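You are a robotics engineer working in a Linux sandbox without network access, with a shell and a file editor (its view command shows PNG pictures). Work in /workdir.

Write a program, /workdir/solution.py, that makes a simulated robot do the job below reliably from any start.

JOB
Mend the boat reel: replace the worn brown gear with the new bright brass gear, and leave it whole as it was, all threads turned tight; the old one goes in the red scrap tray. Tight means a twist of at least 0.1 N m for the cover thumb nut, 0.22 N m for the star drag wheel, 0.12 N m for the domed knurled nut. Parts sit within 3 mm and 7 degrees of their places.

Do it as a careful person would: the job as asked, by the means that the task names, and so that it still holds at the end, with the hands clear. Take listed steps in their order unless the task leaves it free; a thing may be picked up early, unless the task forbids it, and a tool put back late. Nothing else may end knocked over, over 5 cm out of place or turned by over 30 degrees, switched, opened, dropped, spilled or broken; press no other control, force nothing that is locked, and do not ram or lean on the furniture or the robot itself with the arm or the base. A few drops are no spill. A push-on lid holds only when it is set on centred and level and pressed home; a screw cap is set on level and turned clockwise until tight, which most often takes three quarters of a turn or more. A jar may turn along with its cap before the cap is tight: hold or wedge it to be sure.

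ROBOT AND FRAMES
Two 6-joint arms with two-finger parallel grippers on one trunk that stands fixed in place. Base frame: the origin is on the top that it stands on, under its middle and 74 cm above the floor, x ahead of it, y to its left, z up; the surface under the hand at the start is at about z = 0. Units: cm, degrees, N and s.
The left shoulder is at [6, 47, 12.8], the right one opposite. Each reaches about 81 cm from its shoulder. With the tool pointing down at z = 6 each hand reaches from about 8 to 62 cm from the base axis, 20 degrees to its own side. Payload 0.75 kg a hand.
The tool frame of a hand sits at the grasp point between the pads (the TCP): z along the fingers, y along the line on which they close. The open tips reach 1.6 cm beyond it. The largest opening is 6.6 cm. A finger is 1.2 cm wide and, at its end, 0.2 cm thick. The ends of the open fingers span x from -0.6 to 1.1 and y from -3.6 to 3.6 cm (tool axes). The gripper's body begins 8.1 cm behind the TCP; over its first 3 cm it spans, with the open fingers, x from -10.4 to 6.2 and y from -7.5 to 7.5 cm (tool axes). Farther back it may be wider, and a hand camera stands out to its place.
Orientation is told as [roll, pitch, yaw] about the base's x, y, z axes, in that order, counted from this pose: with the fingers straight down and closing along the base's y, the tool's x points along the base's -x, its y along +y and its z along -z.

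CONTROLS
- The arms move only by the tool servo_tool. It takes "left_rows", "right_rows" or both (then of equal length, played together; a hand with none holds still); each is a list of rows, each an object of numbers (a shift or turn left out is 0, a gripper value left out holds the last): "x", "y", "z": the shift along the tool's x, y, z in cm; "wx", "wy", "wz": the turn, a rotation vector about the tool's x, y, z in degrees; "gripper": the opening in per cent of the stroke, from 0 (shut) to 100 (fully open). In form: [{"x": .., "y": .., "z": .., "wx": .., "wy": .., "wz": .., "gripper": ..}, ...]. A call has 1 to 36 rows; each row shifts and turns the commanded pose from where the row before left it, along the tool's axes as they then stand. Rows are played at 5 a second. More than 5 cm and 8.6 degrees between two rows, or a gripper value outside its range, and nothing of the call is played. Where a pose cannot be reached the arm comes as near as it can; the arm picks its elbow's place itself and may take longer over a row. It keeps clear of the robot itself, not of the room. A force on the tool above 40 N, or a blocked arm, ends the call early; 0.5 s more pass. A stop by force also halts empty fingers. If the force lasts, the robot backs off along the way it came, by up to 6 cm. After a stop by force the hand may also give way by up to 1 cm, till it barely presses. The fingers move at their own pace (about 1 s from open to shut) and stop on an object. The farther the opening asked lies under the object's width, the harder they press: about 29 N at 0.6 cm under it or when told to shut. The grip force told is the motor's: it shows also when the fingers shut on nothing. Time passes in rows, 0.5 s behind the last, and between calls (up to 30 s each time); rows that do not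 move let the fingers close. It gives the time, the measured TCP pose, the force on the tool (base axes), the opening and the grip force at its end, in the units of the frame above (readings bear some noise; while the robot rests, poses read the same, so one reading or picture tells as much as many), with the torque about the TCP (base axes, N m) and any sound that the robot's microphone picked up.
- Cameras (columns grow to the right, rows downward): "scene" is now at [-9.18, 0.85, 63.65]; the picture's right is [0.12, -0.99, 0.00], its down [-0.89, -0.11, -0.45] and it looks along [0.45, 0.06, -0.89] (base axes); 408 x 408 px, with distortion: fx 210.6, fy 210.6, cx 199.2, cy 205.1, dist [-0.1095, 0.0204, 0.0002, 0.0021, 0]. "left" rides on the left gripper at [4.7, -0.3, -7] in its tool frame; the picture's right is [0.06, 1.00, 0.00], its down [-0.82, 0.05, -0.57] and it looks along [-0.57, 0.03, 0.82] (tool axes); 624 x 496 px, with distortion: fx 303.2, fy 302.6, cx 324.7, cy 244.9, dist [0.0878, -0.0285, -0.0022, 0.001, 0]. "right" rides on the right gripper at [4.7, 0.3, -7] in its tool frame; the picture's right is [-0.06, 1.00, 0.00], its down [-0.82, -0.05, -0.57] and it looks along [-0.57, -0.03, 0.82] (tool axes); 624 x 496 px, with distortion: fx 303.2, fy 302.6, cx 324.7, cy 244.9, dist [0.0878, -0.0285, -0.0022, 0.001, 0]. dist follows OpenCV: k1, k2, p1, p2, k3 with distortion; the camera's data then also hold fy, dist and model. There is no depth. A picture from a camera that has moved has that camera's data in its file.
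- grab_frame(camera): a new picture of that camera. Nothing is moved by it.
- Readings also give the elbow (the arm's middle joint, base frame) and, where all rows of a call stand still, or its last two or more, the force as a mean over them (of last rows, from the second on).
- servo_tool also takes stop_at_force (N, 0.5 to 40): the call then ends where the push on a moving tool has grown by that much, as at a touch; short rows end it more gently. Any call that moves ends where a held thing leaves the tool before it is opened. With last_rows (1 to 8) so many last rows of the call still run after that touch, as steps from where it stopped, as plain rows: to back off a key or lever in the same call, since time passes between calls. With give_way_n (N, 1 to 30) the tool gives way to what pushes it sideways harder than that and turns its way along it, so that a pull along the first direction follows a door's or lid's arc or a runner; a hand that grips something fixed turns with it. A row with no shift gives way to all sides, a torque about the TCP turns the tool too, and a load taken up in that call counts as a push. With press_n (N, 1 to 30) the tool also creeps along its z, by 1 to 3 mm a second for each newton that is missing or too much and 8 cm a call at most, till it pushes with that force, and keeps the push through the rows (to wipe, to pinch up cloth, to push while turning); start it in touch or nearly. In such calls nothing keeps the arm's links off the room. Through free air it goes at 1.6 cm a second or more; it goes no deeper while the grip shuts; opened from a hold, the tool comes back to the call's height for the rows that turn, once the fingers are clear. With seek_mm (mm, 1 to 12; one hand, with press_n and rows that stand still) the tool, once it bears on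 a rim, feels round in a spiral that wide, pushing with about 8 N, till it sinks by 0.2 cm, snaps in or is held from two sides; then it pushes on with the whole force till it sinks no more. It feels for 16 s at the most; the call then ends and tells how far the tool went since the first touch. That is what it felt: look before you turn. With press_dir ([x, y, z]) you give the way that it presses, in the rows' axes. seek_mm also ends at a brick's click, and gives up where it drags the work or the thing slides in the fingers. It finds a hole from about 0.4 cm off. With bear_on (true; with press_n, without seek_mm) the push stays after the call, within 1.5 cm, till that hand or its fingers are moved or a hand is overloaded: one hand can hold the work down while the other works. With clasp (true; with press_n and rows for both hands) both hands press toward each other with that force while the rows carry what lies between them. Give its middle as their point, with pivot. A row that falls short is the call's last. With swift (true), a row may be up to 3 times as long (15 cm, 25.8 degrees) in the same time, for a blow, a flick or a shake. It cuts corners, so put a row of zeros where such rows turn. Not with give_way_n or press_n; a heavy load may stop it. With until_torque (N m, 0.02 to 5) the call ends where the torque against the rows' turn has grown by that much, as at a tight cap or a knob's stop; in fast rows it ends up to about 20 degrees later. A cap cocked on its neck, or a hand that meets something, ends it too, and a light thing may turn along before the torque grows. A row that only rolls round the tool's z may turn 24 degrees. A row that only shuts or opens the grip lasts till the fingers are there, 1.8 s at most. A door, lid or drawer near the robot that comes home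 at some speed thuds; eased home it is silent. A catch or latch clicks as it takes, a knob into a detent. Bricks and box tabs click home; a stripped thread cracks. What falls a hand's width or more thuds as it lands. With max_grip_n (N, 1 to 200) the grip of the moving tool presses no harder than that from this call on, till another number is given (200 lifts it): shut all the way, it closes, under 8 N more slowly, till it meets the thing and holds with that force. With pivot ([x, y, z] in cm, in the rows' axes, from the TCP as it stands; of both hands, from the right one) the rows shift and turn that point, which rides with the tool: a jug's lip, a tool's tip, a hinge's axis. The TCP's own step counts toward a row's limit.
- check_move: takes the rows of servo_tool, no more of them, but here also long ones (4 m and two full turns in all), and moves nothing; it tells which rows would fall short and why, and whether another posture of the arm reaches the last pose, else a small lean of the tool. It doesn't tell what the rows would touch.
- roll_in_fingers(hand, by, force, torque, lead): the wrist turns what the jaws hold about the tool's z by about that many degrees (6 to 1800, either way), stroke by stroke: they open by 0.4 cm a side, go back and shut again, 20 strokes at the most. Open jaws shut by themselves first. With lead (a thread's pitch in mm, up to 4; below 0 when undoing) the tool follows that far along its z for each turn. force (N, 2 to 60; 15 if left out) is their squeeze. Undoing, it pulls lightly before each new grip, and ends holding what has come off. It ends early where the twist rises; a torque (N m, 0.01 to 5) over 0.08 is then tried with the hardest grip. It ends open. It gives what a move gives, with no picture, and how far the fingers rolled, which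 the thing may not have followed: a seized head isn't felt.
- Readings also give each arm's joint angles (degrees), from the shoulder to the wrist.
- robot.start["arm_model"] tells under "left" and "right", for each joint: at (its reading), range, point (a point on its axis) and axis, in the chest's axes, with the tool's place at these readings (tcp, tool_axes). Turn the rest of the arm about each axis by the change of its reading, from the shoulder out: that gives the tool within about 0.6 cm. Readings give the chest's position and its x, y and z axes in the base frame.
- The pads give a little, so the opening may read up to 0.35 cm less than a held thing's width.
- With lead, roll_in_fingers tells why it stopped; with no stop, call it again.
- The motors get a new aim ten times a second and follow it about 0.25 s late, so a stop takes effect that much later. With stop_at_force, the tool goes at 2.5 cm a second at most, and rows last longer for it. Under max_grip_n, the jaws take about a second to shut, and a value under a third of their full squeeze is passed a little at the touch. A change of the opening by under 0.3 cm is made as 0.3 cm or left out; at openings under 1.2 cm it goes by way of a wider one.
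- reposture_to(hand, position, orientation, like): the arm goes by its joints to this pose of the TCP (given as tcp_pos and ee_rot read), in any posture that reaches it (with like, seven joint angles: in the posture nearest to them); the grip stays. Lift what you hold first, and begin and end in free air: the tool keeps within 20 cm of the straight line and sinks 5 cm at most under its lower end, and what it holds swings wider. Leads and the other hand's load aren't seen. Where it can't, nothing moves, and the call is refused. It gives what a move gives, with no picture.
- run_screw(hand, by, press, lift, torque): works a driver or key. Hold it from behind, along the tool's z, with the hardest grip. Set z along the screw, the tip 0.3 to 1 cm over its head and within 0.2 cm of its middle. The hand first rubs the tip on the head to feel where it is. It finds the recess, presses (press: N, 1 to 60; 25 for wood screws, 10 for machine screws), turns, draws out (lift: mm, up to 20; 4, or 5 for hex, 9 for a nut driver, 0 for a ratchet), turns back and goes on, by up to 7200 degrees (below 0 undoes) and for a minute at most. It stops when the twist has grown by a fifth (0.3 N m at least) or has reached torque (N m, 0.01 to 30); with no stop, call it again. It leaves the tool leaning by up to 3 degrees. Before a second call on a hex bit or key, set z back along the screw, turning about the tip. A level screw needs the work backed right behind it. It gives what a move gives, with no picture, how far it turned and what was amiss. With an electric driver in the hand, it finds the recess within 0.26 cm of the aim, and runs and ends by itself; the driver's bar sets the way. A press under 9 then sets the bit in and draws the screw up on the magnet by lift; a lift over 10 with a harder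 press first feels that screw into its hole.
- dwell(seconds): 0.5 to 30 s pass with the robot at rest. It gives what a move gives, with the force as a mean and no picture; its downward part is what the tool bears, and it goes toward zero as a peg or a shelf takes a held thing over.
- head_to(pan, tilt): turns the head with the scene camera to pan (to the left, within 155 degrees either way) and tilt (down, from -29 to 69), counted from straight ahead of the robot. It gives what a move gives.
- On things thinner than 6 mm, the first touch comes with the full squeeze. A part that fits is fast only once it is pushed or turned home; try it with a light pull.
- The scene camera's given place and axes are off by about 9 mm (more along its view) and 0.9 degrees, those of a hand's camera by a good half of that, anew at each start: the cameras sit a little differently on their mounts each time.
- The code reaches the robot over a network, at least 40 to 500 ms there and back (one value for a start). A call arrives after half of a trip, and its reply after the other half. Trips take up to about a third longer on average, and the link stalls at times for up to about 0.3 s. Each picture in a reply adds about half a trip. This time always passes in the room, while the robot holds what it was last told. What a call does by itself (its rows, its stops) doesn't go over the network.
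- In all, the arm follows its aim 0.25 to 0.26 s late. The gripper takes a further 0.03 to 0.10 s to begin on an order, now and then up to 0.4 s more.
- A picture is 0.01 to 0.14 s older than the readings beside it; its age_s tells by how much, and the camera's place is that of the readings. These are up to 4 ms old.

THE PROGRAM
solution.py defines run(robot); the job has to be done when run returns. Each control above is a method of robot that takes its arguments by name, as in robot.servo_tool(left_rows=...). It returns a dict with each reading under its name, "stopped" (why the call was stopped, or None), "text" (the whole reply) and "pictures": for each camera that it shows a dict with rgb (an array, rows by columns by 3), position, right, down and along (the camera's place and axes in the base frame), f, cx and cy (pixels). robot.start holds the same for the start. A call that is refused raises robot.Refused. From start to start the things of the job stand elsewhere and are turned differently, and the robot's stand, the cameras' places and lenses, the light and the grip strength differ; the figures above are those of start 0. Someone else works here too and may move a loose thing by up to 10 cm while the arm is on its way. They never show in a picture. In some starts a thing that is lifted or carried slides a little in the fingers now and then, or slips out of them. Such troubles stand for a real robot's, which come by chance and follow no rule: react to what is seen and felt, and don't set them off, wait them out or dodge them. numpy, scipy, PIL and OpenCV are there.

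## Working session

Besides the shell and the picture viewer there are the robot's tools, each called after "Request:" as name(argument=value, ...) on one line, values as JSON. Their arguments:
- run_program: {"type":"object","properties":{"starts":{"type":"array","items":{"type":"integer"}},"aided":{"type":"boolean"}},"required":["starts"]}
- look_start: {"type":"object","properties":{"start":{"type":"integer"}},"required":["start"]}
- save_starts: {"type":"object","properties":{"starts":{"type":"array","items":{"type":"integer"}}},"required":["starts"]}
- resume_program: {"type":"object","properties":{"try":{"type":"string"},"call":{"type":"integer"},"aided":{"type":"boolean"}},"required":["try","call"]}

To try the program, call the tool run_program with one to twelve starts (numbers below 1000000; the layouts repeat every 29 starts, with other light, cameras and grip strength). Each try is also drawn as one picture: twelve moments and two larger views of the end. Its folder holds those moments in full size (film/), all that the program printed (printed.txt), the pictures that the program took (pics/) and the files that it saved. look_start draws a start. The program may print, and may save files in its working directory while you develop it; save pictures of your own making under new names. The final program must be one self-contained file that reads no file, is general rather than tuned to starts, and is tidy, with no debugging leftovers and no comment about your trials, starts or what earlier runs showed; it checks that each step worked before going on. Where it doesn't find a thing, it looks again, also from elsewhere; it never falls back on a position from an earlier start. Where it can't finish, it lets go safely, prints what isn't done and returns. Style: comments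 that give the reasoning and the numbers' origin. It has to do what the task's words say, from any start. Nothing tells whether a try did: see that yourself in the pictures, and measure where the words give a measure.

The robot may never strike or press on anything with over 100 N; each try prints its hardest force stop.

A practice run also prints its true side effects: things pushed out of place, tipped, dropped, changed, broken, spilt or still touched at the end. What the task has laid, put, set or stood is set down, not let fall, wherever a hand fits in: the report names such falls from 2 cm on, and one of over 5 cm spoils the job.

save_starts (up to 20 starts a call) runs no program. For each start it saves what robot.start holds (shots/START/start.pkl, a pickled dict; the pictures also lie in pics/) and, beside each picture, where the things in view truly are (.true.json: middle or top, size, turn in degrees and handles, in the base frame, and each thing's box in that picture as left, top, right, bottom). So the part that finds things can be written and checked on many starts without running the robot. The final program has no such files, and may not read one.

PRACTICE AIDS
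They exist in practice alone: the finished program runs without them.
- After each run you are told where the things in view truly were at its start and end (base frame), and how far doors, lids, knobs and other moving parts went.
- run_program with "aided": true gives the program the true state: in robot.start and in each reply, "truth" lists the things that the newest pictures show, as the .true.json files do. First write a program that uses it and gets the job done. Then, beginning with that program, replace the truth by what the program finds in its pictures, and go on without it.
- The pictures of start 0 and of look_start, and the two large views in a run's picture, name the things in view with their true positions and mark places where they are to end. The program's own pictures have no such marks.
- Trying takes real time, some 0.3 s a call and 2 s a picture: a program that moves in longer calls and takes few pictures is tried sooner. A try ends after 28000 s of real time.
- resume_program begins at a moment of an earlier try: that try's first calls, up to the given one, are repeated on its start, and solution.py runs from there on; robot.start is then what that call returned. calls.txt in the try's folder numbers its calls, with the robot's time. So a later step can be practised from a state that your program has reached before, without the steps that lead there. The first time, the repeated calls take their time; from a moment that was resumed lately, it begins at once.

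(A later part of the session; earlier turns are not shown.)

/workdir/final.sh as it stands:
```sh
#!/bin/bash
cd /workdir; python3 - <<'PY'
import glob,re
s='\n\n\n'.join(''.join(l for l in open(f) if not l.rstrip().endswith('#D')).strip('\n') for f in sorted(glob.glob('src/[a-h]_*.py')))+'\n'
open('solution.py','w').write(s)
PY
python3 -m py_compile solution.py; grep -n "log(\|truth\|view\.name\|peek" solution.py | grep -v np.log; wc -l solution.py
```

```bash
cd /workdir && cat src/g_job.py
```

```text
# ----------------------------------------------------------------------------
# The job
# ----------------------------------------------------------------------------

SWEEP = 160.0       # a stroke takes the wrist from this angle to its opposite
PITCH_LIMIT = 45    # pitched farther, the hand's bracket would meet the bench
SHIFTS = 0.12 * np.array([(1, 0), (-1, 0), (0, 1), (0, -1)])    # about the play of a part on its pin
# Distance from the shaft, height and wrist angle: unlike enough to tell the joints' offsets apart.
VIEWPOINTS = [(16, 20.5, 0), (7, 23, 50), (0, 21, -60), (12, 20, -25), (0, 21, -15), (3, 21, 100)]
# Rail, camera, bracket and wrist, as the other hand's camera shows them. Each is drawn out
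# backward, so that it also covers the hand's way in.
HAND_SOLIDS = [Solid("black", back, front, box(*sides), edges="") for back, front, sides in (
    (-17, -7, (-2.8, 2.5, -7.5, 7.5)), (-16, -7, (0, 6.2, -1.2, 1.2)),
    (-21, -10, (-10.8, 0, -2.8, 2.8)), (-31, -10, (-4, 4, -4, 4)))]


def crowding(hand_pose, opening, things):
    """How much the parts of the hand lack of 2 cm of room; things are balls: x, y, z, radius."""
    at = apply(inv(hand_pose), things[:, :3])
    return sum(max(2 - (solid.gaps(at) - things[:, 3]).min(), 0) ** 3 for solid in finger_solids(opening) + HAND_SOLIDS)


def strain(wrist):
    return (wrist / SWEEP) ** 2 + 15 * (abs(wrist) > SWEEP)


def pitched(grip, degrees):
    """Swung about the line through the pads, which hold a part 1.2 cm beyond the TCP."""
    return backed(grip @ pose((0, 0, 1.2), rot([0, np.radians(degrees), 0])), 1.2)


def clear_of(ground, grip):
    """Raised until the corners of the fingertips are off the ground."""
    return raised(grip, max(0, ground - apply(grip, [(-0.6, 0, 1.6), (1.0, 0, 1.5)])[:, 2].min()))


class Job:
    def __init__(self, robot):
        self.robot = robot
        self.hands = [Hand(robot, "left"), Hand(robot, "right")]
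        self.hand = None
        self.parts = reel_parts()
        *self.stack, self.worn, self.new = self.parts
        self.new.is_at("lost", None)
        self.reel = self.overview = self.tray = None
        self.scene_error = pose()
        self.forget_attempts()

    def forget_attempts(self):
        """Until a part is picked up, these keep where it was sighted and what was tried in vain."""
        self.leads, self.leads_taken, self.failed_grips, self.failed_hands = [], [], [], []

    # ---- getting one's bearings

    def reel_solids(self, without=None):
        return FRAME + [solid for part in self.parts if part.where == "reel" and part is not without
                        for solid in placed(part.solids, part.pose)]

    def stand_aside(self, hand):
        """Out of the other arm's way and the scene camera's view, and above the leaflets."""
        goal = hand_down((28, 40 * hand.sign, 32))
        if spacing(hand.pose[:3, 3], goal[:3, 3]) > 3:
            hand.travel(goal)

    def survey(self, pan=0, tilt=65):
        for hand in self.hands:
            self.stand_aside(hand)
        self.robot.head_to(pan=pan, tilt=tilt)
        view = View(self.robot.grab_frame(camera="scene")["pictures"]["scene"])
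        view.place = self.scene_error @ view.place
        self.overview = Overview(view)
        return self.overview

    def surveys(self):
        for pan, tilt in ((0, 65), (20, 55), (-20, 55)):
            yield self.survey(pan, tilt)

    def find_reel(self):
        for overview in self.surveys():
            self.reel = overview.reel(self.reel_solids())
            if self.reel is not None:
                break
        else:
            raise Trouble("the reel is not to be seen")
        self.hands.sort(key=lambda hand: spacing(hand.shoulder, self.reel[:3, 3]) - 2.5 * hand.sign)
        self.use(self.hands[0])
        self.scene_error = self.hand.reel @ inv(self.reel)
        self.reel = self.hand.reel
        overview.view.place = self.scene_error @ overview.view.place
        self.overview = Overview(overview.view)

    def use(self, hand):
        for other in self.hands:
            if other is not hand:
                self.stand_aside(other)
        self.hand = hand
        if hand.reel is None:
            self.calibrate(hand)

    def calibrate(self, hand):
        """The readings are degrees off, so each arm first studies its fingers and the reel."""
        reel = self.reel
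        inward = unit((hand.shoulder - reel[:3, 3]) * [1, 1, 0])

        def go(back, height, wrist):
            hand.move(hand.down_at(reel[:3, 3] + back * inward + [0, 0, height], wrist * hand.sign))

        for wrist in (0, -90, 90):
            go(22, 24, wrist)
            quality = hand.calibrate_camera()
            log('cam', hand.side, quality, d6(hand.mount))  #D
            if quality > 0.7:
                break
        for viewpoint in VIEWPOINTS:
            go(*viewpoint)
            view = hand.look()
            m, solids = inv(view.place) @ reel, self.reel_solids()
            start = slide(view, m, solids, view.screens, 60)[0]
            fit = Fit(view, start, solids, view.screens, m, np.array([2, 2, 2, 4, 4, 4]))
            if fit.quality > 0.55:
                hand.sightings.append((hand.joints, fit.m, fit.firmness))
                reel = hand.calibrate_joints(reel)
            log('calib', view.name, round(fit.quality, 2), d6(inv(m @ pose([0,0,14])) @ fit.m @ pose([0,0,14])), np.degrees(hand.offsets), d6(reel)[[0,1,5]])  #D
            if len(hand.sightings) == 5:
                break
        if len(hand.sightings) < 3:
            raise Trouble(f"the {hand.side} camera does not make out the reel")
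        if hand is not self.hands[0]:       # the second arm takes over the first one's frame
            hand.frame, reel = self.reel @ inv(reel), self.reel
        hand.reel = reel

    # ---- close looks

    def look(self):
        """A picture from the hand at work; it also tells how a held part lies in the fingers."""
        hand = self.hand
        view = hand.look()
        for part in self.parts:
            if part.where == "hand":
                if not hand.holds(part):
                    raise Trouble(f"the {part.name} has slipped")
                m, doubt = inv(hand.mount) @ part.pose, np.array([0.25, 0.25, 0.2, 3, 3, 3])
                fit = Fit(view, m, part.solids, view.screens, m, doubt)
                if fit.quality < 0.65:
                    starts = [slide(view, pose((0, 0, depth)) @ m, part.solids, view.screens, 30)[0]
                              for depth in (0, 0.3, 0.6)]
                    slid = [Fit(view, start, part.solids, view.screens, start, 2 * doubt) for start in starts]
                    fit = max([fit] + slid, key=lambda f: f.quality + 0.08 * (f is fit))
                log('inhand', view.name, part.name, round(fit.quality, 2), d6(inv(m) @ fit.m))  #D
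                if fit.quality > 0.3:
                    part.pose = hand.mount @ fit.m
                view.screens += placed(part.solids, fit.m)
        return view

    def see_reel(self):
        """Renew the reel's pose: what is left of the arm's errors changes with its posture."""
        view, solids = self.look(), self.reel_solids()
        m = inv(view.place) @ self.hand.reel
        start = slide(view, m, solids, view.screens, 8)[0]
        fit = Fit(view, start, solids, view.screens, m, np.array([0.2, 0.2, 0.2, 0.5, 0.5, 0.5]))
        log('reel', view.name, round(fit.quality, 2), d6(inv(m @ pose([0,0,14])) @ fit.m @ pose([0,0,14])))  #D
        if fit.quality > 0.55:
            self.hand.reel = view.place @ fit.m
        return view

    def see_on_pin(self, part, view):
        """Is the part on its pin? If so, its pose there is renewed."""
        reel = inv(view.place) @ self.hand.reel
        screens = view.screens + placed(self.reel_solids(part), reel)
        turns = np.arange(-part.period / 2, part.period / 2, 6) if 0 < part.period < 360 else [0]
        guesses = [reel @ part.seat @ upright((0, 0, z), yaw) for z in (0, 0.4, 0.8, 1.4) for yaw in turns]
        guesses.sort(key=lambda m: -slide(view, m, part.solids, screens, 2)[1])
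        fits = [Fit(view, m, part.solids, screens, m, np.array([0.04, 0.04, 0.4, 3, 3, 10])) for m in guesses[:4]]
        fit = max(fits, key=lambda f: f.quality)
        log('onpin', view.name, part.name, round(fit.quality, 2), d6(inv(reel @ part.seat) @ fit.m), truth(self, part))  #D
        if fit.quality > 0.5:
            part.is_at("reel", inv(reel) @ fit.m)
        return fit.quality > 0.5

    def see_on_bench(self, part, radius):
        """Is the part within that many cm of where it is thought to be? If so, its pose is renewed."""
        view, ledges = self.look(), placed(self.reel_solids(), self.hand.reel)
        view.screens += placed(ledges, inv(view.place))
        fit = locate(view, part, radius, ledges)
        found = view.place @ fit.m
        log('onbench', view.name, part.name, round(fit.evidence, 2), apply(found, part.middle), 'lean', round(lean_of(found)), truth(self, part))  #D
        # A clear view gives 0.5 to 0.8. A faint outline will do only just where the part was expected.
        moved = spacing(apply(found, part.middle), apply(part.pose, part.middle)) > 0.6
        if fit.evidence < (0.4 if moved else 0.32 if part.tumbled else 0.2):
            return False
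        part.pose = found
        return True

    def search(self, part):
        """Look for a lost part: on its pin, round where it was last, then all over the bench."""
        allowed = (~self.overview.foreign | (spacing(CELLS, self.reel[:3, 3]) < 15)) & (self.room_from_parts() > 0.6)
        allowed &= np.hypot(np.maximum(CELLS[..., 0], 0), CELLS[..., 1]) > 6     # under the head's post
        allowed &= self.overview.bare.mean(1).cumsum()[:, None] > 0.5       # the bench's rear edge
        allowed &= np.any([spacing(CELLS, hand.shoulder) < REACH + 2 for hand in self.hands], 0)
        tiles = CELLS[::6, ::6].reshape(-1, 3) + [0, 0, 0.4]
        for solid in placed(self.reel_solids(), self.reel):
            tops = np.c_[tiles[:, :2], np.full(len(tiles), solid.corners[:, 2].max())]
            tiles = np.where((solid.gaps(tops) < 0.05)[:, None], np.maximum(tiles, tops), tiles)

        def views():
            if part.pose is not None:
                last = part.pose[:3, 3]
                above = off_post(np.r_[last[:2], TRAVEL])
                for goal in filter(self.hand.can_go, [self.hand.down_at(above, wrist) for wrist in (0, 120, -120)]):
                    self.hand.grip(STROKE)
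                    self.hand.travel(goal)
                    view = self.look()
                    if spacing(last, self.reel[:3, 3]) < 8 and self.see_on_pin(part, view):
                        return
                    yield view
            for overview in self.surveys():
                yield overview.view
            for hand in self.hands:
                self.use(hand)
                for x in (4, 18, 32):
                    hand.travel(hand_down((x, 20 * hand.sign, 26)))
                    yield self.look()

        def middle(lead):
            return apply(lead[1], part.middle)

        def promise(lead):      # a place that came to nothing before is less likely
            return lead[0] - 0.12 * sum(spacing(middle(lead), taken) < 2 for taken in self.leads_taken)

        for view in views():
            view.screens += placed(self.reel_solids(), inv(view.place) @ self.reel)
            for score, m in sightings_of(part, view, tiles, allowed):
                far = 0 if part.pose is None else max(spacing(m[:3, 3], part.pose[:3, 3]) - 10, 0)
                self.leads.append((score - 0.005 * far, m))
            self.leads.sort(key=promise)
            log('search', part.name, getattr(view, 'name', 'scene'), [(round(float(s), 2), m[:3, 3], round(lean_of(m))) for s, m in self.leads[-1:]], truth(self, part))  #D
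            if self.leads and promise(self.leads[-1]) > 0.62:
                break
        if part.where == "lost" and self.leads:
            part.is_at("bench", self.leads[-1][1])
            self.leads_taken.append(middle(self.leads[-1]))
            self.leads = [lead for lead in self.leads if spacing(middle(lead), self.leads_taken[-1]) > 2]
        if part.where == "lost":
            raise Trouble(f"the {part.name} is nowhere to be seen")

    # ---- choosing places and grips

    def room_from_parts(self):
        points = [point for p in self.parts if p.where == "bench" for point in apply(p.pose, p.points[::5])]
        return np.min([spacing(CELLS, point) for point in points + [0]], 0)

    def free_spots(self, part, hands):
        """Bare bench that these hands reach, with room for the part, the fingers and the hand; the best first."""
        room = cv2.distanceTransform(self.overview.bare.astype(np.uint8), cv2.DIST_L2, 5) * CELL
        room = np.minimum(room, self.room_from_parts() - 0.7)
        # The hand's body sweeps 10.4 cm round its axis, 9.7 cm above the fingertips; the leaflet
        # stands behind the reel, and the bench ends behind the post. A pitched hand needs more room.
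        shaft, wanted = self.reel[:3, 3], 1.3 if abs(part.skew) < 25 else 6
        tall = np.vstack([apply(self.reel, solid.corners[::4]) for solid in self.reel_solids()])
        margins = [np.full(room.shape, wanted), room - max(part.radius, 2.6), spacing(CELLS, 0) - 13,
                   shaft[0] + 7 - CELLS[..., 0], CELLS[..., 0] + 3]
        margins += [spacing(CELLS, point) - 10.4 for point in tall[tall[:, 2] > 9.7]]
        for hand in hands:
            margins += [spacing(CELLS, hand.shoulder) - 17, (56.5 - spacing(CELLS, hand.shoulder)) * wanted / 1.3]
        merit = np.min(margins, 0) - 0.01 * spacing(CELLS, shaft) - 0.05 * room
        for _ in range(12):
            spot = CELLS.reshape(-1, 3)[merit.argmax()]
            log('spot', part.name, spot, np.min(margins, 0).ravel()[merit.argmax()])  #D
            yield spot
            merit[spacing(CELLS, spot) < 4] = -np.inf

    def obstacles(self, part, place):
        """What stands round a part at that place, as balls: the head's post, the arms' feet, the
        reel, the other parts, and whatever else covers the bench (a board, the tray, a leaflet)."""
        balls = [(*post_at(z), 3) for z in range(0, 45, 3)] + [(*point, 1.5, 1.5) for point in circle(3.8)]
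        balls += [(*hand.shoulder[:2], z, 9) for hand in self.hands for z in (0, 6, 12)]
        points = [apply(self.reel, np.vstack([solid.corners, solid.samples[:, :3]])[::3])
                  for solid in self.reel_solids()]
        points += [apply(p.pose, p.points[::5]) for p in self.parts if p.where == "bench" and p is not part]
        away, covered = spacing(CELLS, place), ~self.overview.bare
        foreign = self.overview.foreign & (spacing(CELLS, self.reel[:3, 3]) > 15) & (away < 28)
        leaflets = foreign & (CELLS[..., 0] > self.reel[0, 3] + 18)
        points += [CELLS[covered & (away > part.radius + 1) & (away < 6)] + [0, 0, 0.5],
< truncated lines 285-376 >
...al)).max() < 0.4:
                break
        self.failed_grips.append(goal)
        hand.grip(part.opening)
        hand.move(backed(goal, 3), backed(goal, 1.8))
        hand.reach_down(part, goal, 0.12, 0.2)
        hand.close_on(part)
        off_centre = apply(inv(hand.pose), goal[:3, 3])[1]      # the closing jaws have taken that out
        part.is_at("hand", pose((0, -off_centre, 0)) @ inv(hand.pose) @ part.pose)
        self.forget_attempts()
        log('picked', part.name, hand.width, d6(inv(goal) @ hand.pose), 'skew', round(part.skew))  #D
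        hand.move(raised(hand.pose, 1.5), step=0.5)

    def fetch(self, part, hands):
        """Get the part into one of these hands, held along its axis. If they do not reach it, or
        have failed three times, the other hand brings it nearer. A fallen part is set down and taken
        anew until it stands upright."""
        for _ in range(6):
            if part.where == "bench":
                self.use(min(self.hands_for(part.pose[:3, 3], 7),
                             key=lambda hand: self.failed_hands.count(hand) + 2.5 * (hand not in hands)))
                self.failed_hands.append(self.hand)
                self.pick_up(part)
            askew = abs(part.skew) > 10
            if self.hand in hands and not askew:
                return
            self.lay_aside(part, [self.hand] if self.hand in hands or abs(part.skew) > 25 else self.hands)
        raise Trouble(f"the {part.name} does not stay upright")

    def lay_down(self, part, spot, ground):
        """Set the held part down, if a last look shows nothing but that ground at the spot."""
        hand = self.hand
        goal = self.best_release(part, spot)
        lying = goal @ part.pose
        hand.travel(hand_down(goal[:3, 3] + [0, 0, 9], yaw_of(goal)), roll=12)
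        if self.look().share(ground, CELLS[spacing(CELLS, spot) < min(part.radius + 1.5, 4)] + [0, 0, spot[2]]) < 0.85:
            return False
        goal = clear_of(spot[2], lying @ inv(part.pose))
        hand.move(backed(goal, 4), backed(goal, 1.8), step=1.5)
        if hand.holds(part) and hand.creep(backed(goal, 0.5), 0.45):
            hand.creep(backed(goal, -0.05), 0.2, play=1, force=10)
        if not hand.holds(part):
            raise Trouble(f"the {part.name} has slipped")
        released = hand.pose @ part.pose
        if hand.pose[2, 3] > goal[2, 3] + 0.9:
            return False
        hand.relax()
        part.tumbled = abs(part.skew) > 25
        part.is_at("bench", resting(part, [*apply(released, part.middle)[:2], spot[2]], settled(released)))
        hand.grip(part.opening)
        hand.move(backed(hand.pose, 1.5), backed(hand.pose, 4), step=1)
        log('laid', part.name, d6(released))  #D
        self.see_on_bench(part, 1.5)
        return True

    def lay_aside(self, part, hands):
        for spot in self.free_spots(part, hands):
            with suppress(NoRoom):
                if self.lay_down(part, spot, "bench"):
                    return
                break
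        self.survey()       # the map is out of date
        raise Trouble(f"there is no free place for the {part.name}")

    # ---- at the reel

    def reach_round(self, part, wrist=0.0):
        """Take hold of a part on the reel, after a look at it. If the picture does not show it
        (a white part in glare), the fingers have the last word."""
        hand = self.hand
        hand.grip(STROKE if part.period else part.opening)
        hand.travel(raised(self.grip_on_reel(part, wrist), 3.5))
        seen = self.see_on_pin(part, self.see_reel())
        goal = self.grip_on_reel(part, hand.wrist_at(hand.pose))
        hand.grip(part.opening)
        hand.move(raised(goal, 2))
        hand.reach_down(part, goal)
        try:
            hand.close_on(part)
        except Trouble:
            if not seen:
                part.is_at("lost", hand.reel @ part.seat)
            raise

    def regrip(self, part, wrist):
        """Let go, swing the wrist back and take hold again. The star's tips have to be met within
        a few degrees, so it is looked at each time."""
        hand = self.hand
        hand.grip(part.opening)
        hand.spin(hand.wrist_at(self.grip_on_reel(part, wrist)) - hand.wrist_at(hand.pose), part.crank)
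        if part.period:
            self.see_on_pin(part, self.look())
        hand.settle(self.grip_on_reel(part, hand.wrist_at(hand.pose)), 0.08, 0.15)
        hand.close_on(part)

    def turn(self, part, degrees, step, **options):
        """Turn the part on its thread; tells whether the twist ended it."""
        hand = self.hand
        before = hand.wrist
        stopped = hand.spin(degrees, part.crank, step, **options)
        turned = hand.wrist - before
        part.undone += turned
        part.pose = part.pose @ upright(yaw=turned)
        part.pose[2, 3] = part.seat[2, 3] + np.clip(PITCH * part.undone / 360, 0, part.thread)
        log('turn', part.name, round(turned), round(part.undone), options, 'Tz', hand.read('wrist_torque')[2], 'w', hand.width, (inv(hand.reel @ part.seat) @ hand.pose)[:3, 3], peek(self, part))  #D
        return bool(stopped and "torque" in stopped)

    def stroke(self, part, sense, **options):
        """One full swing of the wrist. The nearest grip on the star may lie half a period farther out."""
        self.regrip(part, -sense * (SWEEP - part.period / 2))
        return self.turn(part, sense * SWEEP - self.hand.wrist, 23, **options)

    def unscrew(self, part):
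        """Near the thread's end every stroke is followed by a pull, for a loose nut must not be let go."""
        hand = self.hand
        self.turn(part, 30, 6)
        for _ in range(14):
            if part.undone > part.turns - 100 and self.lift(part, part.pose[2, 3] + 0.7):
                return
            self.stroke(part, 1)
        raise Trouble(f"the {part.name} does not come off its thread")

    def lift(self, part, height, force=16.0):
        """Draw the gripped part up its pin; False if it stays behind."""
        hand = self.hand
        on_reel = part.pose if part.where == "reel" else inv(hand.reel) @ hand.pose @ part.pose
        held = inv(hand.pose) @ hand.reel @ on_reel
        goal = hand_down(hand.pose[:3, 3] + [0, 0, height - on_reel[2, 3]], yaw_of(hand.pose))
        lifted = hand.creep(goal, 0.5, 0.1, force) and hand.holds(part)
        log('lift', part.name, lifted, hand.width, hand.read('wrist_force'))  #D
        if lifted:
            part.is_at("hand", held)
            part.undone = part.turns
        return lifted

    def take_off(self, part):
        self.reach_round(part, -SWEEP / 2 if part.thread else 0)
        if part.thread:
            self.unscrew(part)
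        if not self.lift(part, (STUD_TOP if part.seat[0, 3] else SHAFT_TOP) + 0.5, force=25):
            raise Trouble(f"the {part.name} does not come off")

    def put_on(self, part):
        """Lower the held part onto its pin, as far as its seat or the start of its thread."""
        hand = self.hand
        wrist = SWEEP - 20 if part.thread and not part.period else 0
        yaw = min([0] if part.keyed else np.arange(0, 360, part.period or 5),
                  key=lambda yaw: abs(hand.wrist_at(hand.reel @ part.seat @ upright(yaw=yaw) @ inv(part.pose)) - wrist))
        rest = part.seat[2, 3] + part.thread

        def over(height, shift=(0, 0)):
            return hand.reel @ upright([*(part.seat[:2, 3] + shift), height], yaw) @ inv(part.pose)

        def reached():
            return inv(hand.reel) @ hand.pose @ part.pose

        def go(height, shift=(0, 0), step=0.3, play=0.0):       # along the pin, even if the hand leans
            return hand.creep(over(height, shift), step, play, axes=hand.reel[:3, :3] @ FINGERS_DOWN)

        def slide_home():       # on the way it may catch on a shoulder of the pin or on the cover's rim
            go(rest - 0.05, step=0.35, play=0.08)
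            for aside in 1.5 * SHIFTS:
                if reached()[2, 3] > rest + 0.5:
                    log('caught', part.name, reached()[:3, 3] - part.seat[:3, 3], hand.read('wrist_force'))  #D
                    go(reached()[2, 3] + 0.4, aside, 0.2, play=0.08)
                    go(rest - 0.05, aside, 0.2, play=0.08)

        hand.travel(over(SHAFT_TOP + 1.2), roll=12)
        self.see_reel()
        for shift in ((0, 0), (0, 0), *SHIFTS):
            if abs(reached()[2, 3] - part.pin_top - 1) > 0.6:
                go(part.pin_top + 0.8, step=0.6)
                self.see_reel()
            if abs(part.skew) > 10:
                raise Trouble(f"the {part.name} has swung round in the fingers")
            go(part.pin_top + 0.35, shift)
            hand.settle(over(part.pin_top + 0.25, shift), 0.05, 0.2)
            log('over', part.name, reached()[:3, 3] - part.seat[:3, 3])  #D
            entered = part.pin_top - 0.6
            if go(max(entered, rest - 0.1), shift, 0.2) and entered > rest:
                slide_home()
            log('lowered', part.name, d6(inv(part.seat) @ reached()), hand.read('wrist_force'), peek(self, part))  #D
            if not hand.holds(part):
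                raise Trouble(f"the {part.name} has slipped")
            if reached()[2, 3] < rest + (0.2 if part.thread and not part.period else 0.5):
                hand.relax()
                part.is_at("reel", upright([*part.seat[:2, 3], rest], yaw_of(reached())))
                return
        raise Trouble(f"the {part.name} does not go onto its pin")

    def start_thread(self, part):
        """A nut sits on the very tip of its pin, so it is turned, under a light push, before it
        is let go. A pull tells whether the thread has caught."""
        hand = self.hand
        hand.nudge(raised(hand.pose, -0.2))
        self.turn(part, -2 * SWEEP + 20, 15, until_torque=0.08)
        if self.lift(part, part.pose[2, 3] + 0.7):
            raise Trouble(f"the thread of the {part.name} has not caught")

    def screw_on(self, part):
        """Run it down in long strokes until it meets its seat, then tighten it slowly.

        The twist is reckoned from the motors and may be 0.05 N m off, so 1.8 times what is asked
        is aimed at (0.12 N m over at most); it has to be felt twice, from a slack start. A weak grip
        slips before that, and has then given all it can: it must still be felt to give a quarter over."""
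        hand = self.hand
        for _ in range(12):
            if self.stroke(part, -1, until_torque=0.08) and part.undone < 90:
                break
        self.regrip(part, 60)
        felt = 0
        for share in (1.8, 1.8, 1.5, 1.5, 1.25, 1.25):
            twist = min(share * part.tight, part.tight + 0.12)
            felt += self.turn(part, -36, 2, until_torque=twist) and hand.holds(part)
            if felt == 2:
                part.undone = 0.0
                return
            hand.grip(hand.width + 0.7)
            hand.close_on(part)
        raise Trouble(f"the {part.name} does not come tight")

    def withdraw(self, part):
        hand = self.hand
        hand.grip(part.opening)
        hand.move(raised(hand.pose, 1.5), raised(self.grip_on_reel(part, hand.wrist), 3.5), step=0.7)

    # ---- the steps; each goes on from wherever its part now is

    def remove(self, part):
        if part.where == "reel":
            self.use(self.hands[0])
            self.take_off(part)
        self.fetch(part, self.hands[:1])
        self.lay_aside(part, self.hands[:1])

    def scrap(self, part):
        if self.tray is None:
            self.tray = next((tray for tray in map(Overview.tray, self.surveys()) if tray is not None), None)
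            log('tray', self.tray)  #D
        if self.tray is None:
            raise Trouble("the scrap tray is not to be seen")
        hands = self.hands_for(self.tray, 7)
        if part.where == "reel":
            self.use(next((hand for hand in self.hands_for(self.reel[:3, 3], TRAVEL) if hand in hands), self.hands[0]))
            self.take_off(part)
        self.fetch(part, hands)
        if not self.lay_down(part, self.tray, "red"):
            self.tray = None
            raise Trouble("the scrap tray is not where it was")

    def mount(self, part):
        if part.where == "reel" and part.thread:
            self.reach_round(part)
        else:
            if part.where == "reel":
                self.take_off(part)
            self.fetch(part, self.hands_for(self.reel[:3, 3], TRAVEL) if part is self.new else self.hands[:1])
            self.put_on(part)
            if part.thread and not part.period:
                self.start_thread(part)
        if part.thread:
            self.screw_on(part)
        self.withdraw(part)
        seen = self.see_on_pin(part, self.see_reel())
        if seen and (part.pose[2, 3] > part.seat[2, 3] + 0.45 or lean_of(part.pose) > 6):
            raise Trouble(f"the {part.name} is not down on its seat")

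    def inspect(self, part):
        """Somebody may have moved the worn gear in the meantime."""
        if part.where == "bench":
            self.use(self.hands_for(part.pose[:3, 3], 7)[0])
            self.look_down_on(part)
        if part.where != "bench" or spacing(apply(part.pose, part.middle), self.tray) > 4.5:
            self.scrap(part)

    def recover(self, part):
        """After a mishap: see whether the part is still held, and get the hand clear."""
        hand = self.hand
        if part.where == "hand" and not hand.holds(part):
            part.is_at("lost", hand.pose @ part.pose)
        part.tumbled |= part.where == "lost"
        if part.where == "bench" and self.leads_taken:
            part.is_at("lost", part.pose)
        if part.where != "hand" and hand.width > 0.5:
            hand.grip(max(hand.width, part.opening))
        hand.move(backed(hand.pose, 1.5), backed(hand.pose, 3), *hand.way_up(backed(hand.pose, 3)), step=1)

    def do(self, step, part, tries=10):
        self.forget_attempts()
        for left in range(tries)[::-1]:
            try:
                if part.where == "lost":
                    self.search(part)
                return step(part)
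            except (Trouble, self.robot.Refused) as trouble:
                log('TROUBLE', trouble)  #D
                self.recover(part)
                if not left:
                    raise

    def plan(self):
        return ([(self.remove, part) for part in self.stack] + [(self.scrap, self.worn), (self.mount, self.new)]
                + [(self.mount, part) for part in self.stack[::-1]] + [(self.inspect, self.worn)])

    def leave(self):
        """Set down whatever is still held, and get both hands clear."""
        for part in self.parts * 3:
            if part.where == "hand" and self.hand.holds(part):
                with suppress(Trouble, self.robot.Refused):
                    self.lay_aside(part, [self.hand])
        for hand in self.hands * 2:
            with suppress(Trouble, self.robot.Refused):
                self.stand_aside(hand)
```

```bash
cd /workdir && ./final.sh; cmp solution.py backup/final_052.py && echo "final restored"; cat src/b_arm.py
```

```text
1818 solution.py
final restored
# ----------------------------------------------------------------------------
# One arm: kinematics, moves and the fight against joint friction
# ----------------------------------------------------------------------------

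STROKE = 6.6                    # largest opening
JOINTS = [0, 1, 3, 4, 5, 6]     # the third of the seven readings is a dummy
WRIST = np.eye(6)[5]
WRIST_RANGE = 170.0             # of 175 degrees either way
# A joint starts to move only when its command leads it by half of this (measured with
# small steps to and fro; the lower figures, so that a correction never overshoots).
DEAD_BAND = np.radians([0.3, 1.7, 0.4, 0.25, 0.1, 0.1])
HAND = 20.0                     # from the wrist to the TCP
REACH = 59.0                    # from the shoulder to the wrist; stretched out it is 60.6
TRAVEL = 20.0                   # at this height of the TCP every held part clears the reel
APPROACH = 4.0                  # so far before its grip the fingertips are clear of every part


def post_at(height):
    """The head's post stands on the origin; the pictures show it leaning back above the chest."""
    return np.array([-0.4 * max(height - 13, 0), 0, height])


def off_post(place):
    """Pushed out so far that at the travel height the hand can turn all round there."""
    away = (place - post_at(TRAVEL + 7)) * [1, 1, 0]
    return place + unit(away) * max(17 - np.linalg.norm(away), 0)


class Trouble(Exception):
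    """A step did not work."""


class NoRoom(Trouble):
    """The hand does not fit in there; nothing has moved."""


class Arm:
    """All poses are those of the arm's model with its joint offsets corrected."""

    def __init__(self, robot, side):
        self.robot, self.side = robot, side
        self.sign = 1 if side == "left" else -1
        self.reply = robot.start
        model = robot.start["arm_model"][side]
        self.senses = np.array([1, 1, 1, 1, 1, self.sign])     # the right wrist reads the other way round
        self.zero = np.radians(model["at"])[JOINTS] * self.senses
        self.limits = np.radians(np.array(model["range"])[JOINTS] + [6, -6])
        self.limits[4, 0] = np.radians(15)      # a straight wrist would make the forearm whirl
        self.points = np.array(model["point"])[JOINTS]
        self.axes = unit(np.array(model["axis"])[JOINTS]) * self.senses[:, None]
        self.tool = pose(model["tcp"], nearest_rotation(np.array(model["tool_axes"]).T))
        self.chest = pose(robot.start["chest position"])
        self.offsets, self.frame = np.zeros(6), pose()
        self.take(robot.start)
        self.aim = self.joints.copy()
        self.pushed = np.zeros(6)

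    def read(self, name):
        return np.array(self.reply[f"{self.side}_{name}"])

    @property
    def pose(self):
        return self.forward(self.joints + self.offsets)

    @property
    def shoulder(self):
        return apply(self.frame @ self.chest, self.points[1])

    @property
    def wrist(self):
        return np.degrees(self.joints[5])

    @property
    def width(self):
        return float(self.read("gripper_width"))

    @property
    def thrust(self):
        """The force against the fingers' tips; friction alone makes up to 9 N of it either way."""
        return -float(self.read("wrist_force") @ self.pose[:3, 2])

    def take(self, reply):
        """Keep a reply. The pose is told more finely than the joints, so solve for these."""
        self.reply = reply
        turn = Rotation.from_euler("xyz", self.read("ee_rot"), degrees=True).as_matrix()
        told = pose(self.read("tcp_pos"), turn @ FINGERS_DOWN)
        self.joints = self.solve(self.frame @ told, np.radians(self.read("joint angles"))[JOINTS] * self.senses)

    def forward(self, joints, jacobian=False):
        m, axes, points = self.frame @ self.chest, [], []
        for axis, point, angle in zip(self.axes, self.points, joints - self.zero):
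            axes.append(m[:3, :3] @ axis)
            points.append(apply(m, point))
            turn = rot(axis * angle)
            m = m @ pose(point - turn @ point, turn)
        m = m @ self.tool
        if jacobian:
            return m, np.hstack([np.cross(axes, m[:3, 3] - np.array(points)), axes]).T
        return m

    def solve(self, goal, joints):
        """Damped inverse kinematics; a radian counts as the hand's length."""
        joints = joints.copy()
        for _ in range(40):
            m, jac = self.forward(joints, True)
            jac[3:] *= HAND
            miss = np.r_[goal[:3, 3] - m[:3, 3], HAND * rotvec(goal @ inv(m))]
            if np.abs(miss).max() < 1e-3:
                break
            step = np.linalg.solve(jac.T @ jac + 0.05 * np.eye(6), jac.T @ miss)
            joints += step * min(1, 0.4 / np.abs(step).max())
        return joints

    def joints_for(self, goal):
        """Start from the first posture, swung toward the goal, so that the elbow stays up."""
        seed, here = self.zero.copy(), self.forward(self.zero)
        seed[0] += self.axes[0, 2] * np.radians(self.natural_yaw(goal[:3, 3]) - self.natural_yaw(here[:3, 3]))
        seed[5] += np.radians(wrap(yaw_of(goal) - yaw_of(self.forward(seed))))
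        return self.solve(goal, seed) - self.offsets

    def natural_yaw(self, place):
        """The hand's yaw there when the wrist is in the middle of its range."""
        away = np.asarray(place)[:2] - self.shoulder[:2]
        return np.degrees(np.arctan2(away[1], away[0]))

    def wrist_at(self, goal):
        return wrap(yaw_of(goal) - self.natural_yaw(goal[:3, 3]))

    def down_at(self, place, wrist):
        return hand_down(place, self.natural_yaw(place) + wrist)

    def within_reach(self, goal):
        """The pose drawn in level toward the shoulder, as far as that is needed."""
        away = apply(goal, (0, 0, -HAND)) - self.shoulder
        excess = np.linalg.norm(away[:2]) - np.sqrt(REACH ** 2 - away[2] ** 2)
        return pose(-max(excess, 0) * unit(away * [1, 1, 0])) @ goal

    def reaches(self, goal):
        joints, (low, high) = self.joints_for(goal)[:5], self.limits[:5].T
        return np.allclose(self.within_reach(goal), goal) and bool(((low < joints) & (joints < high)).all())

    def can_go(self, goal):
        """Asks the robot, which knows where its own body is."""
        rows = self.rows_for(self.path_to(*self.way_to(goal), step=20, turn=30, roll=45))
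        return "fall short" not in self.robot.check_move(**{f"{self.side}_rows": rows})["text"]

    def can_take(self, goal):
        return self.reaches(goal) and self.reaches(backed(goal, APPROACH)) and self.can_go(goal)

    def rows_for(self, path):
        poses = [self.forward(joints) for joints in [self.aim, *path]]
        steps = [to_six(inv(a) @ b) for a, b in zip(poses, poses[1:])]
        keys = ("x", "y", "z", "wx", "wy", "wz")
        return [dict(zip(keys, map(float, [*step[:3], *np.degrees(step[3:])]))) for step in steps]

    def play(self, path, opening=None, **options):
        """Play a list of commanded joint positions; tells why it was stopped, if it was."""
        for first in range(0, len(path), 36):
            rows = self.rows_for(path[first:first + 36])
            if opening is not None:
                rows[0]["gripper"] = float(np.clip(100 * opening / STROKE, 0, 100))
            self.take(self.robot.servo_tool(**{f"{self.side}_rows": rows}, **options))
            for joints in path[first:first + 36]:
                self.aim, self.pushed = joints, np.clip(self.pushed + joints - self.aim, -DEAD_BAND / 2, DEAD_BAND / 2)
            stopped = self.reply["stopped"] or ("out of reach" if "out of reach" in self.reply["text"] else None)
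            if stopped:
                self.forget_aim()
                return stopped
        return None

    def forget_aim(self):
        self.aim, self.pushed = self.joints.copy(), np.zeros(6)

    def commands_for(self, stops):
        """A joint that has to turn back gets the slack of its dead band added."""
        path, lead = [], self.pushed
        for before, stop in zip([self.joints, *stops], stops):
            lead = np.clip(lead + 4 * (stop - before), -DEAD_BAND / 2, DEAD_BAND / 2)
            path.append(self.aim + stop - self.joints + lead - self.pushed)
        return path

    def path_to(self, *goals, step=2.5, turn=5.0, roll=23.0):
        """Commands that take the hand along straight lines through the goals."""
        stops = [self.joints]
        for goal in goals:
            # The wrist goes the way round that its range allows, and big rolls come first.
            spin = wrap(self.joints_for(goal)[5], 2 * np.pi) - stops[-1][5]
            if abs(spin) > np.radians(30):
                stops += [stops[-1] + WRIST * spin * share for share in shares(np.degrees(spin) / roll)]
            start = self.forward(stops[-1] + self.offsets)
            shift, swing = goal[:3, 3] - start[:3, 3], rotvec(inv(start) @ goal)
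            for share in shares(max(np.linalg.norm(shift) / step, np.degrees(np.linalg.norm(swing)) / turn)):
                between = pose(start[:3, 3] + share * shift, start[:3, :3] @ rot(share * swing))
                stops.append(self.solve(between, stops[-1] + self.offsets) - self.offsets)
        return self.commands_for(stops[1:])

    def move(self, *goals, **pace):
        return self.play(self.path_to(*map(self.within_reach, goals), **pace))

    def way_up(self, start):
        """Poses from there up to the travel height; the hand comes level on the last stretch."""
        poses = [raised(start, by) for by in np.arange(5, TRAVEL - 4 - start[2, 3], 5)]
        poses.append(hand_down(off_post(np.r_[start[:2, 3], max(TRAVEL, start[2, 3])]), yaw_of(start)))
        return [self.within_reach(m) for m in poses]

    def way_to(self, goal):
        """Up, round the head's post and down."""
        up, down = self.way_up(self.pose), self.way_up(goal)[::-1]
        worst = max(np.linspace(up[-1][:3, 3], down[0][:3, 3], 9), key=lambda place: spacing(place, off_post(place)))
        if spacing(worst, off_post(worst)) > 1:
            up.append(self.down_at(off_post(worst), np.clip(self.wrist_at(down[0]), -160, 160)))
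        return [self.within_reach(m) for m in [*up, *down, goal]]

    def travel(self, goal, roll=23.0):
        stopped = self.move(*self.way_to(goal), roll=roll)
        if stopped:
            raise Trouble(f"the {self.side} arm was stopped on its way ({stopped})")

    def small_step(self, shift, swing=(0, 0, 0)):
        """The shoulder, whose friction is by far the worst, is left at rest; the hand may lean a degree for it."""
        jac = self.forward(self.joints + self.offsets, True)[1] * [1, 0, 1, 1, 1, 1]
        weight = np.array([1, 1, 1, 2, 2, HAND])
        return np.linalg.lstsq(jac * weight[:, None], np.r_[shift, swing] * weight, rcond=None)[0]

    def nudge(self, goal):
        """Each small step scatters by half a millimetre, so only a part of the sideways error is corrected."""
        shift, swing = goal[:3, 3] - self.pose[:3, 3], rotvec(goal @ inv(self.pose))
        if np.linalg.norm(swing[:2]) > np.radians(1.3) or abs(swing[2]) > 0.1 or np.linalg.norm(shift) > 1:
            return self.move(goal)
        step = self.small_step(shift * [0.6, 0.6, 1], swing * [0.6, 0.6, 1])
        lead = np.clip(self.pushed + 4 * step, -DEAD_BAND / 2, DEAD_BAND / 2) * [1, 0, 1, 1, 1, 1]
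        stopped = self.play([self.aim + step + lead - self.pushed])
        if not stopped:
            self.pushed = lead
        return stopped

    def settle(self, goal, sideways=0.07, upward=0.12):
        """Work the hand onto the goal, but not against something that bears it."""
        for _ in range(8):
            if abs(self.thrust) > 14:
                goal = raised(goal, self.pose[2, 3] - goal[2, 3] + 0.1 * np.sign(self.thrust))
            miss = goal[:3, 3] - self.pose[:3, 3]
            turned = abs(wrap(yaw_of(goal) - yaw_of(self.pose))) > 1.5
            if np.linalg.norm(miss[:2]) < sideways and abs(miss[2]) < upward and not turned or self.nudge(goal):
                break

    def creep(self, goal, step=0.3, play=0.0, force=13.0, axes=None):
        """Go to the goal in small steps, along its z or that of these axes; False if that force holds it back.

        Friction alone may hold the hand back by a centimetre, so a lag says little. Sideways
        errors within `play` are left, so as not to fight a pin that guides the part."""
        rail = goal if axes is None else pose(goal[:3, 3], axes)

        def place():
            return apply(inv(rail), self.pose[:3, 3])

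        way, lag, free = -np.sign(place()[2]), 0.0, self.aim
        for _ in range(80):
            before = place()
            if -way * before[2] < 0.06:
                return True
            asked = np.clip(abs(before[2]), 0.12, 0.2 if lag > 0.25 else step)
            kept = before[:2] * min(1, play / (np.linalg.norm(before[:2]) + 1e-9))
            if self.nudge(pose(apply(rail, [*kept, before[2] + way * asked]), goal[:3, :3])):
                return False
            gone = way * (place()[2] - before[2])
            lag = 0.0 if gone > 0.5 * asked else lag + asked - gone
            if way * self.thrust > (force if lag else force + 8) or lag > 2:
                break
            if way * self.thrust < 10 and not lag:
                free = self.aim
        log('blocked', round(way * self.thrust), round(lag, 2), round(place()[2], 2))  #D
        self.play([free])
        return False

    def spin(self, degrees, radius, step=23.0, **options):
        """Turn the wrist (positive undoes) while friction locks the other joints. With a radius,
        these carry the TCP round an upright axis that lies so far behind it along the tool's x."""
        degrees = np.clip(self.wrist + degrees, -WRIST_RANGE, WRIST_RANGE) - self.wrist
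        crank, step = radius * self.pose[:3, 0], min(step, 8) if radius else step     # only a pure roll may be faster
        stops = [self.joints + WRIST * angle + self.small_step(rot([0, 0, angle]) @ crank - crank)
                 for angle in np.radians(degrees) * shares(degrees / step)]
        return self.play(self.commands_for(stops), **options)

    def relax(self):
        """Centre the commands in the dead bands, so that nothing drives the arm on."""
        if np.abs(self.pushed[:5]).max() > 1e-6:
            self.play([self.aim - self.pushed])

    def grip(self, opening, **options):
        return self.play([self.aim], opening, **options)
```

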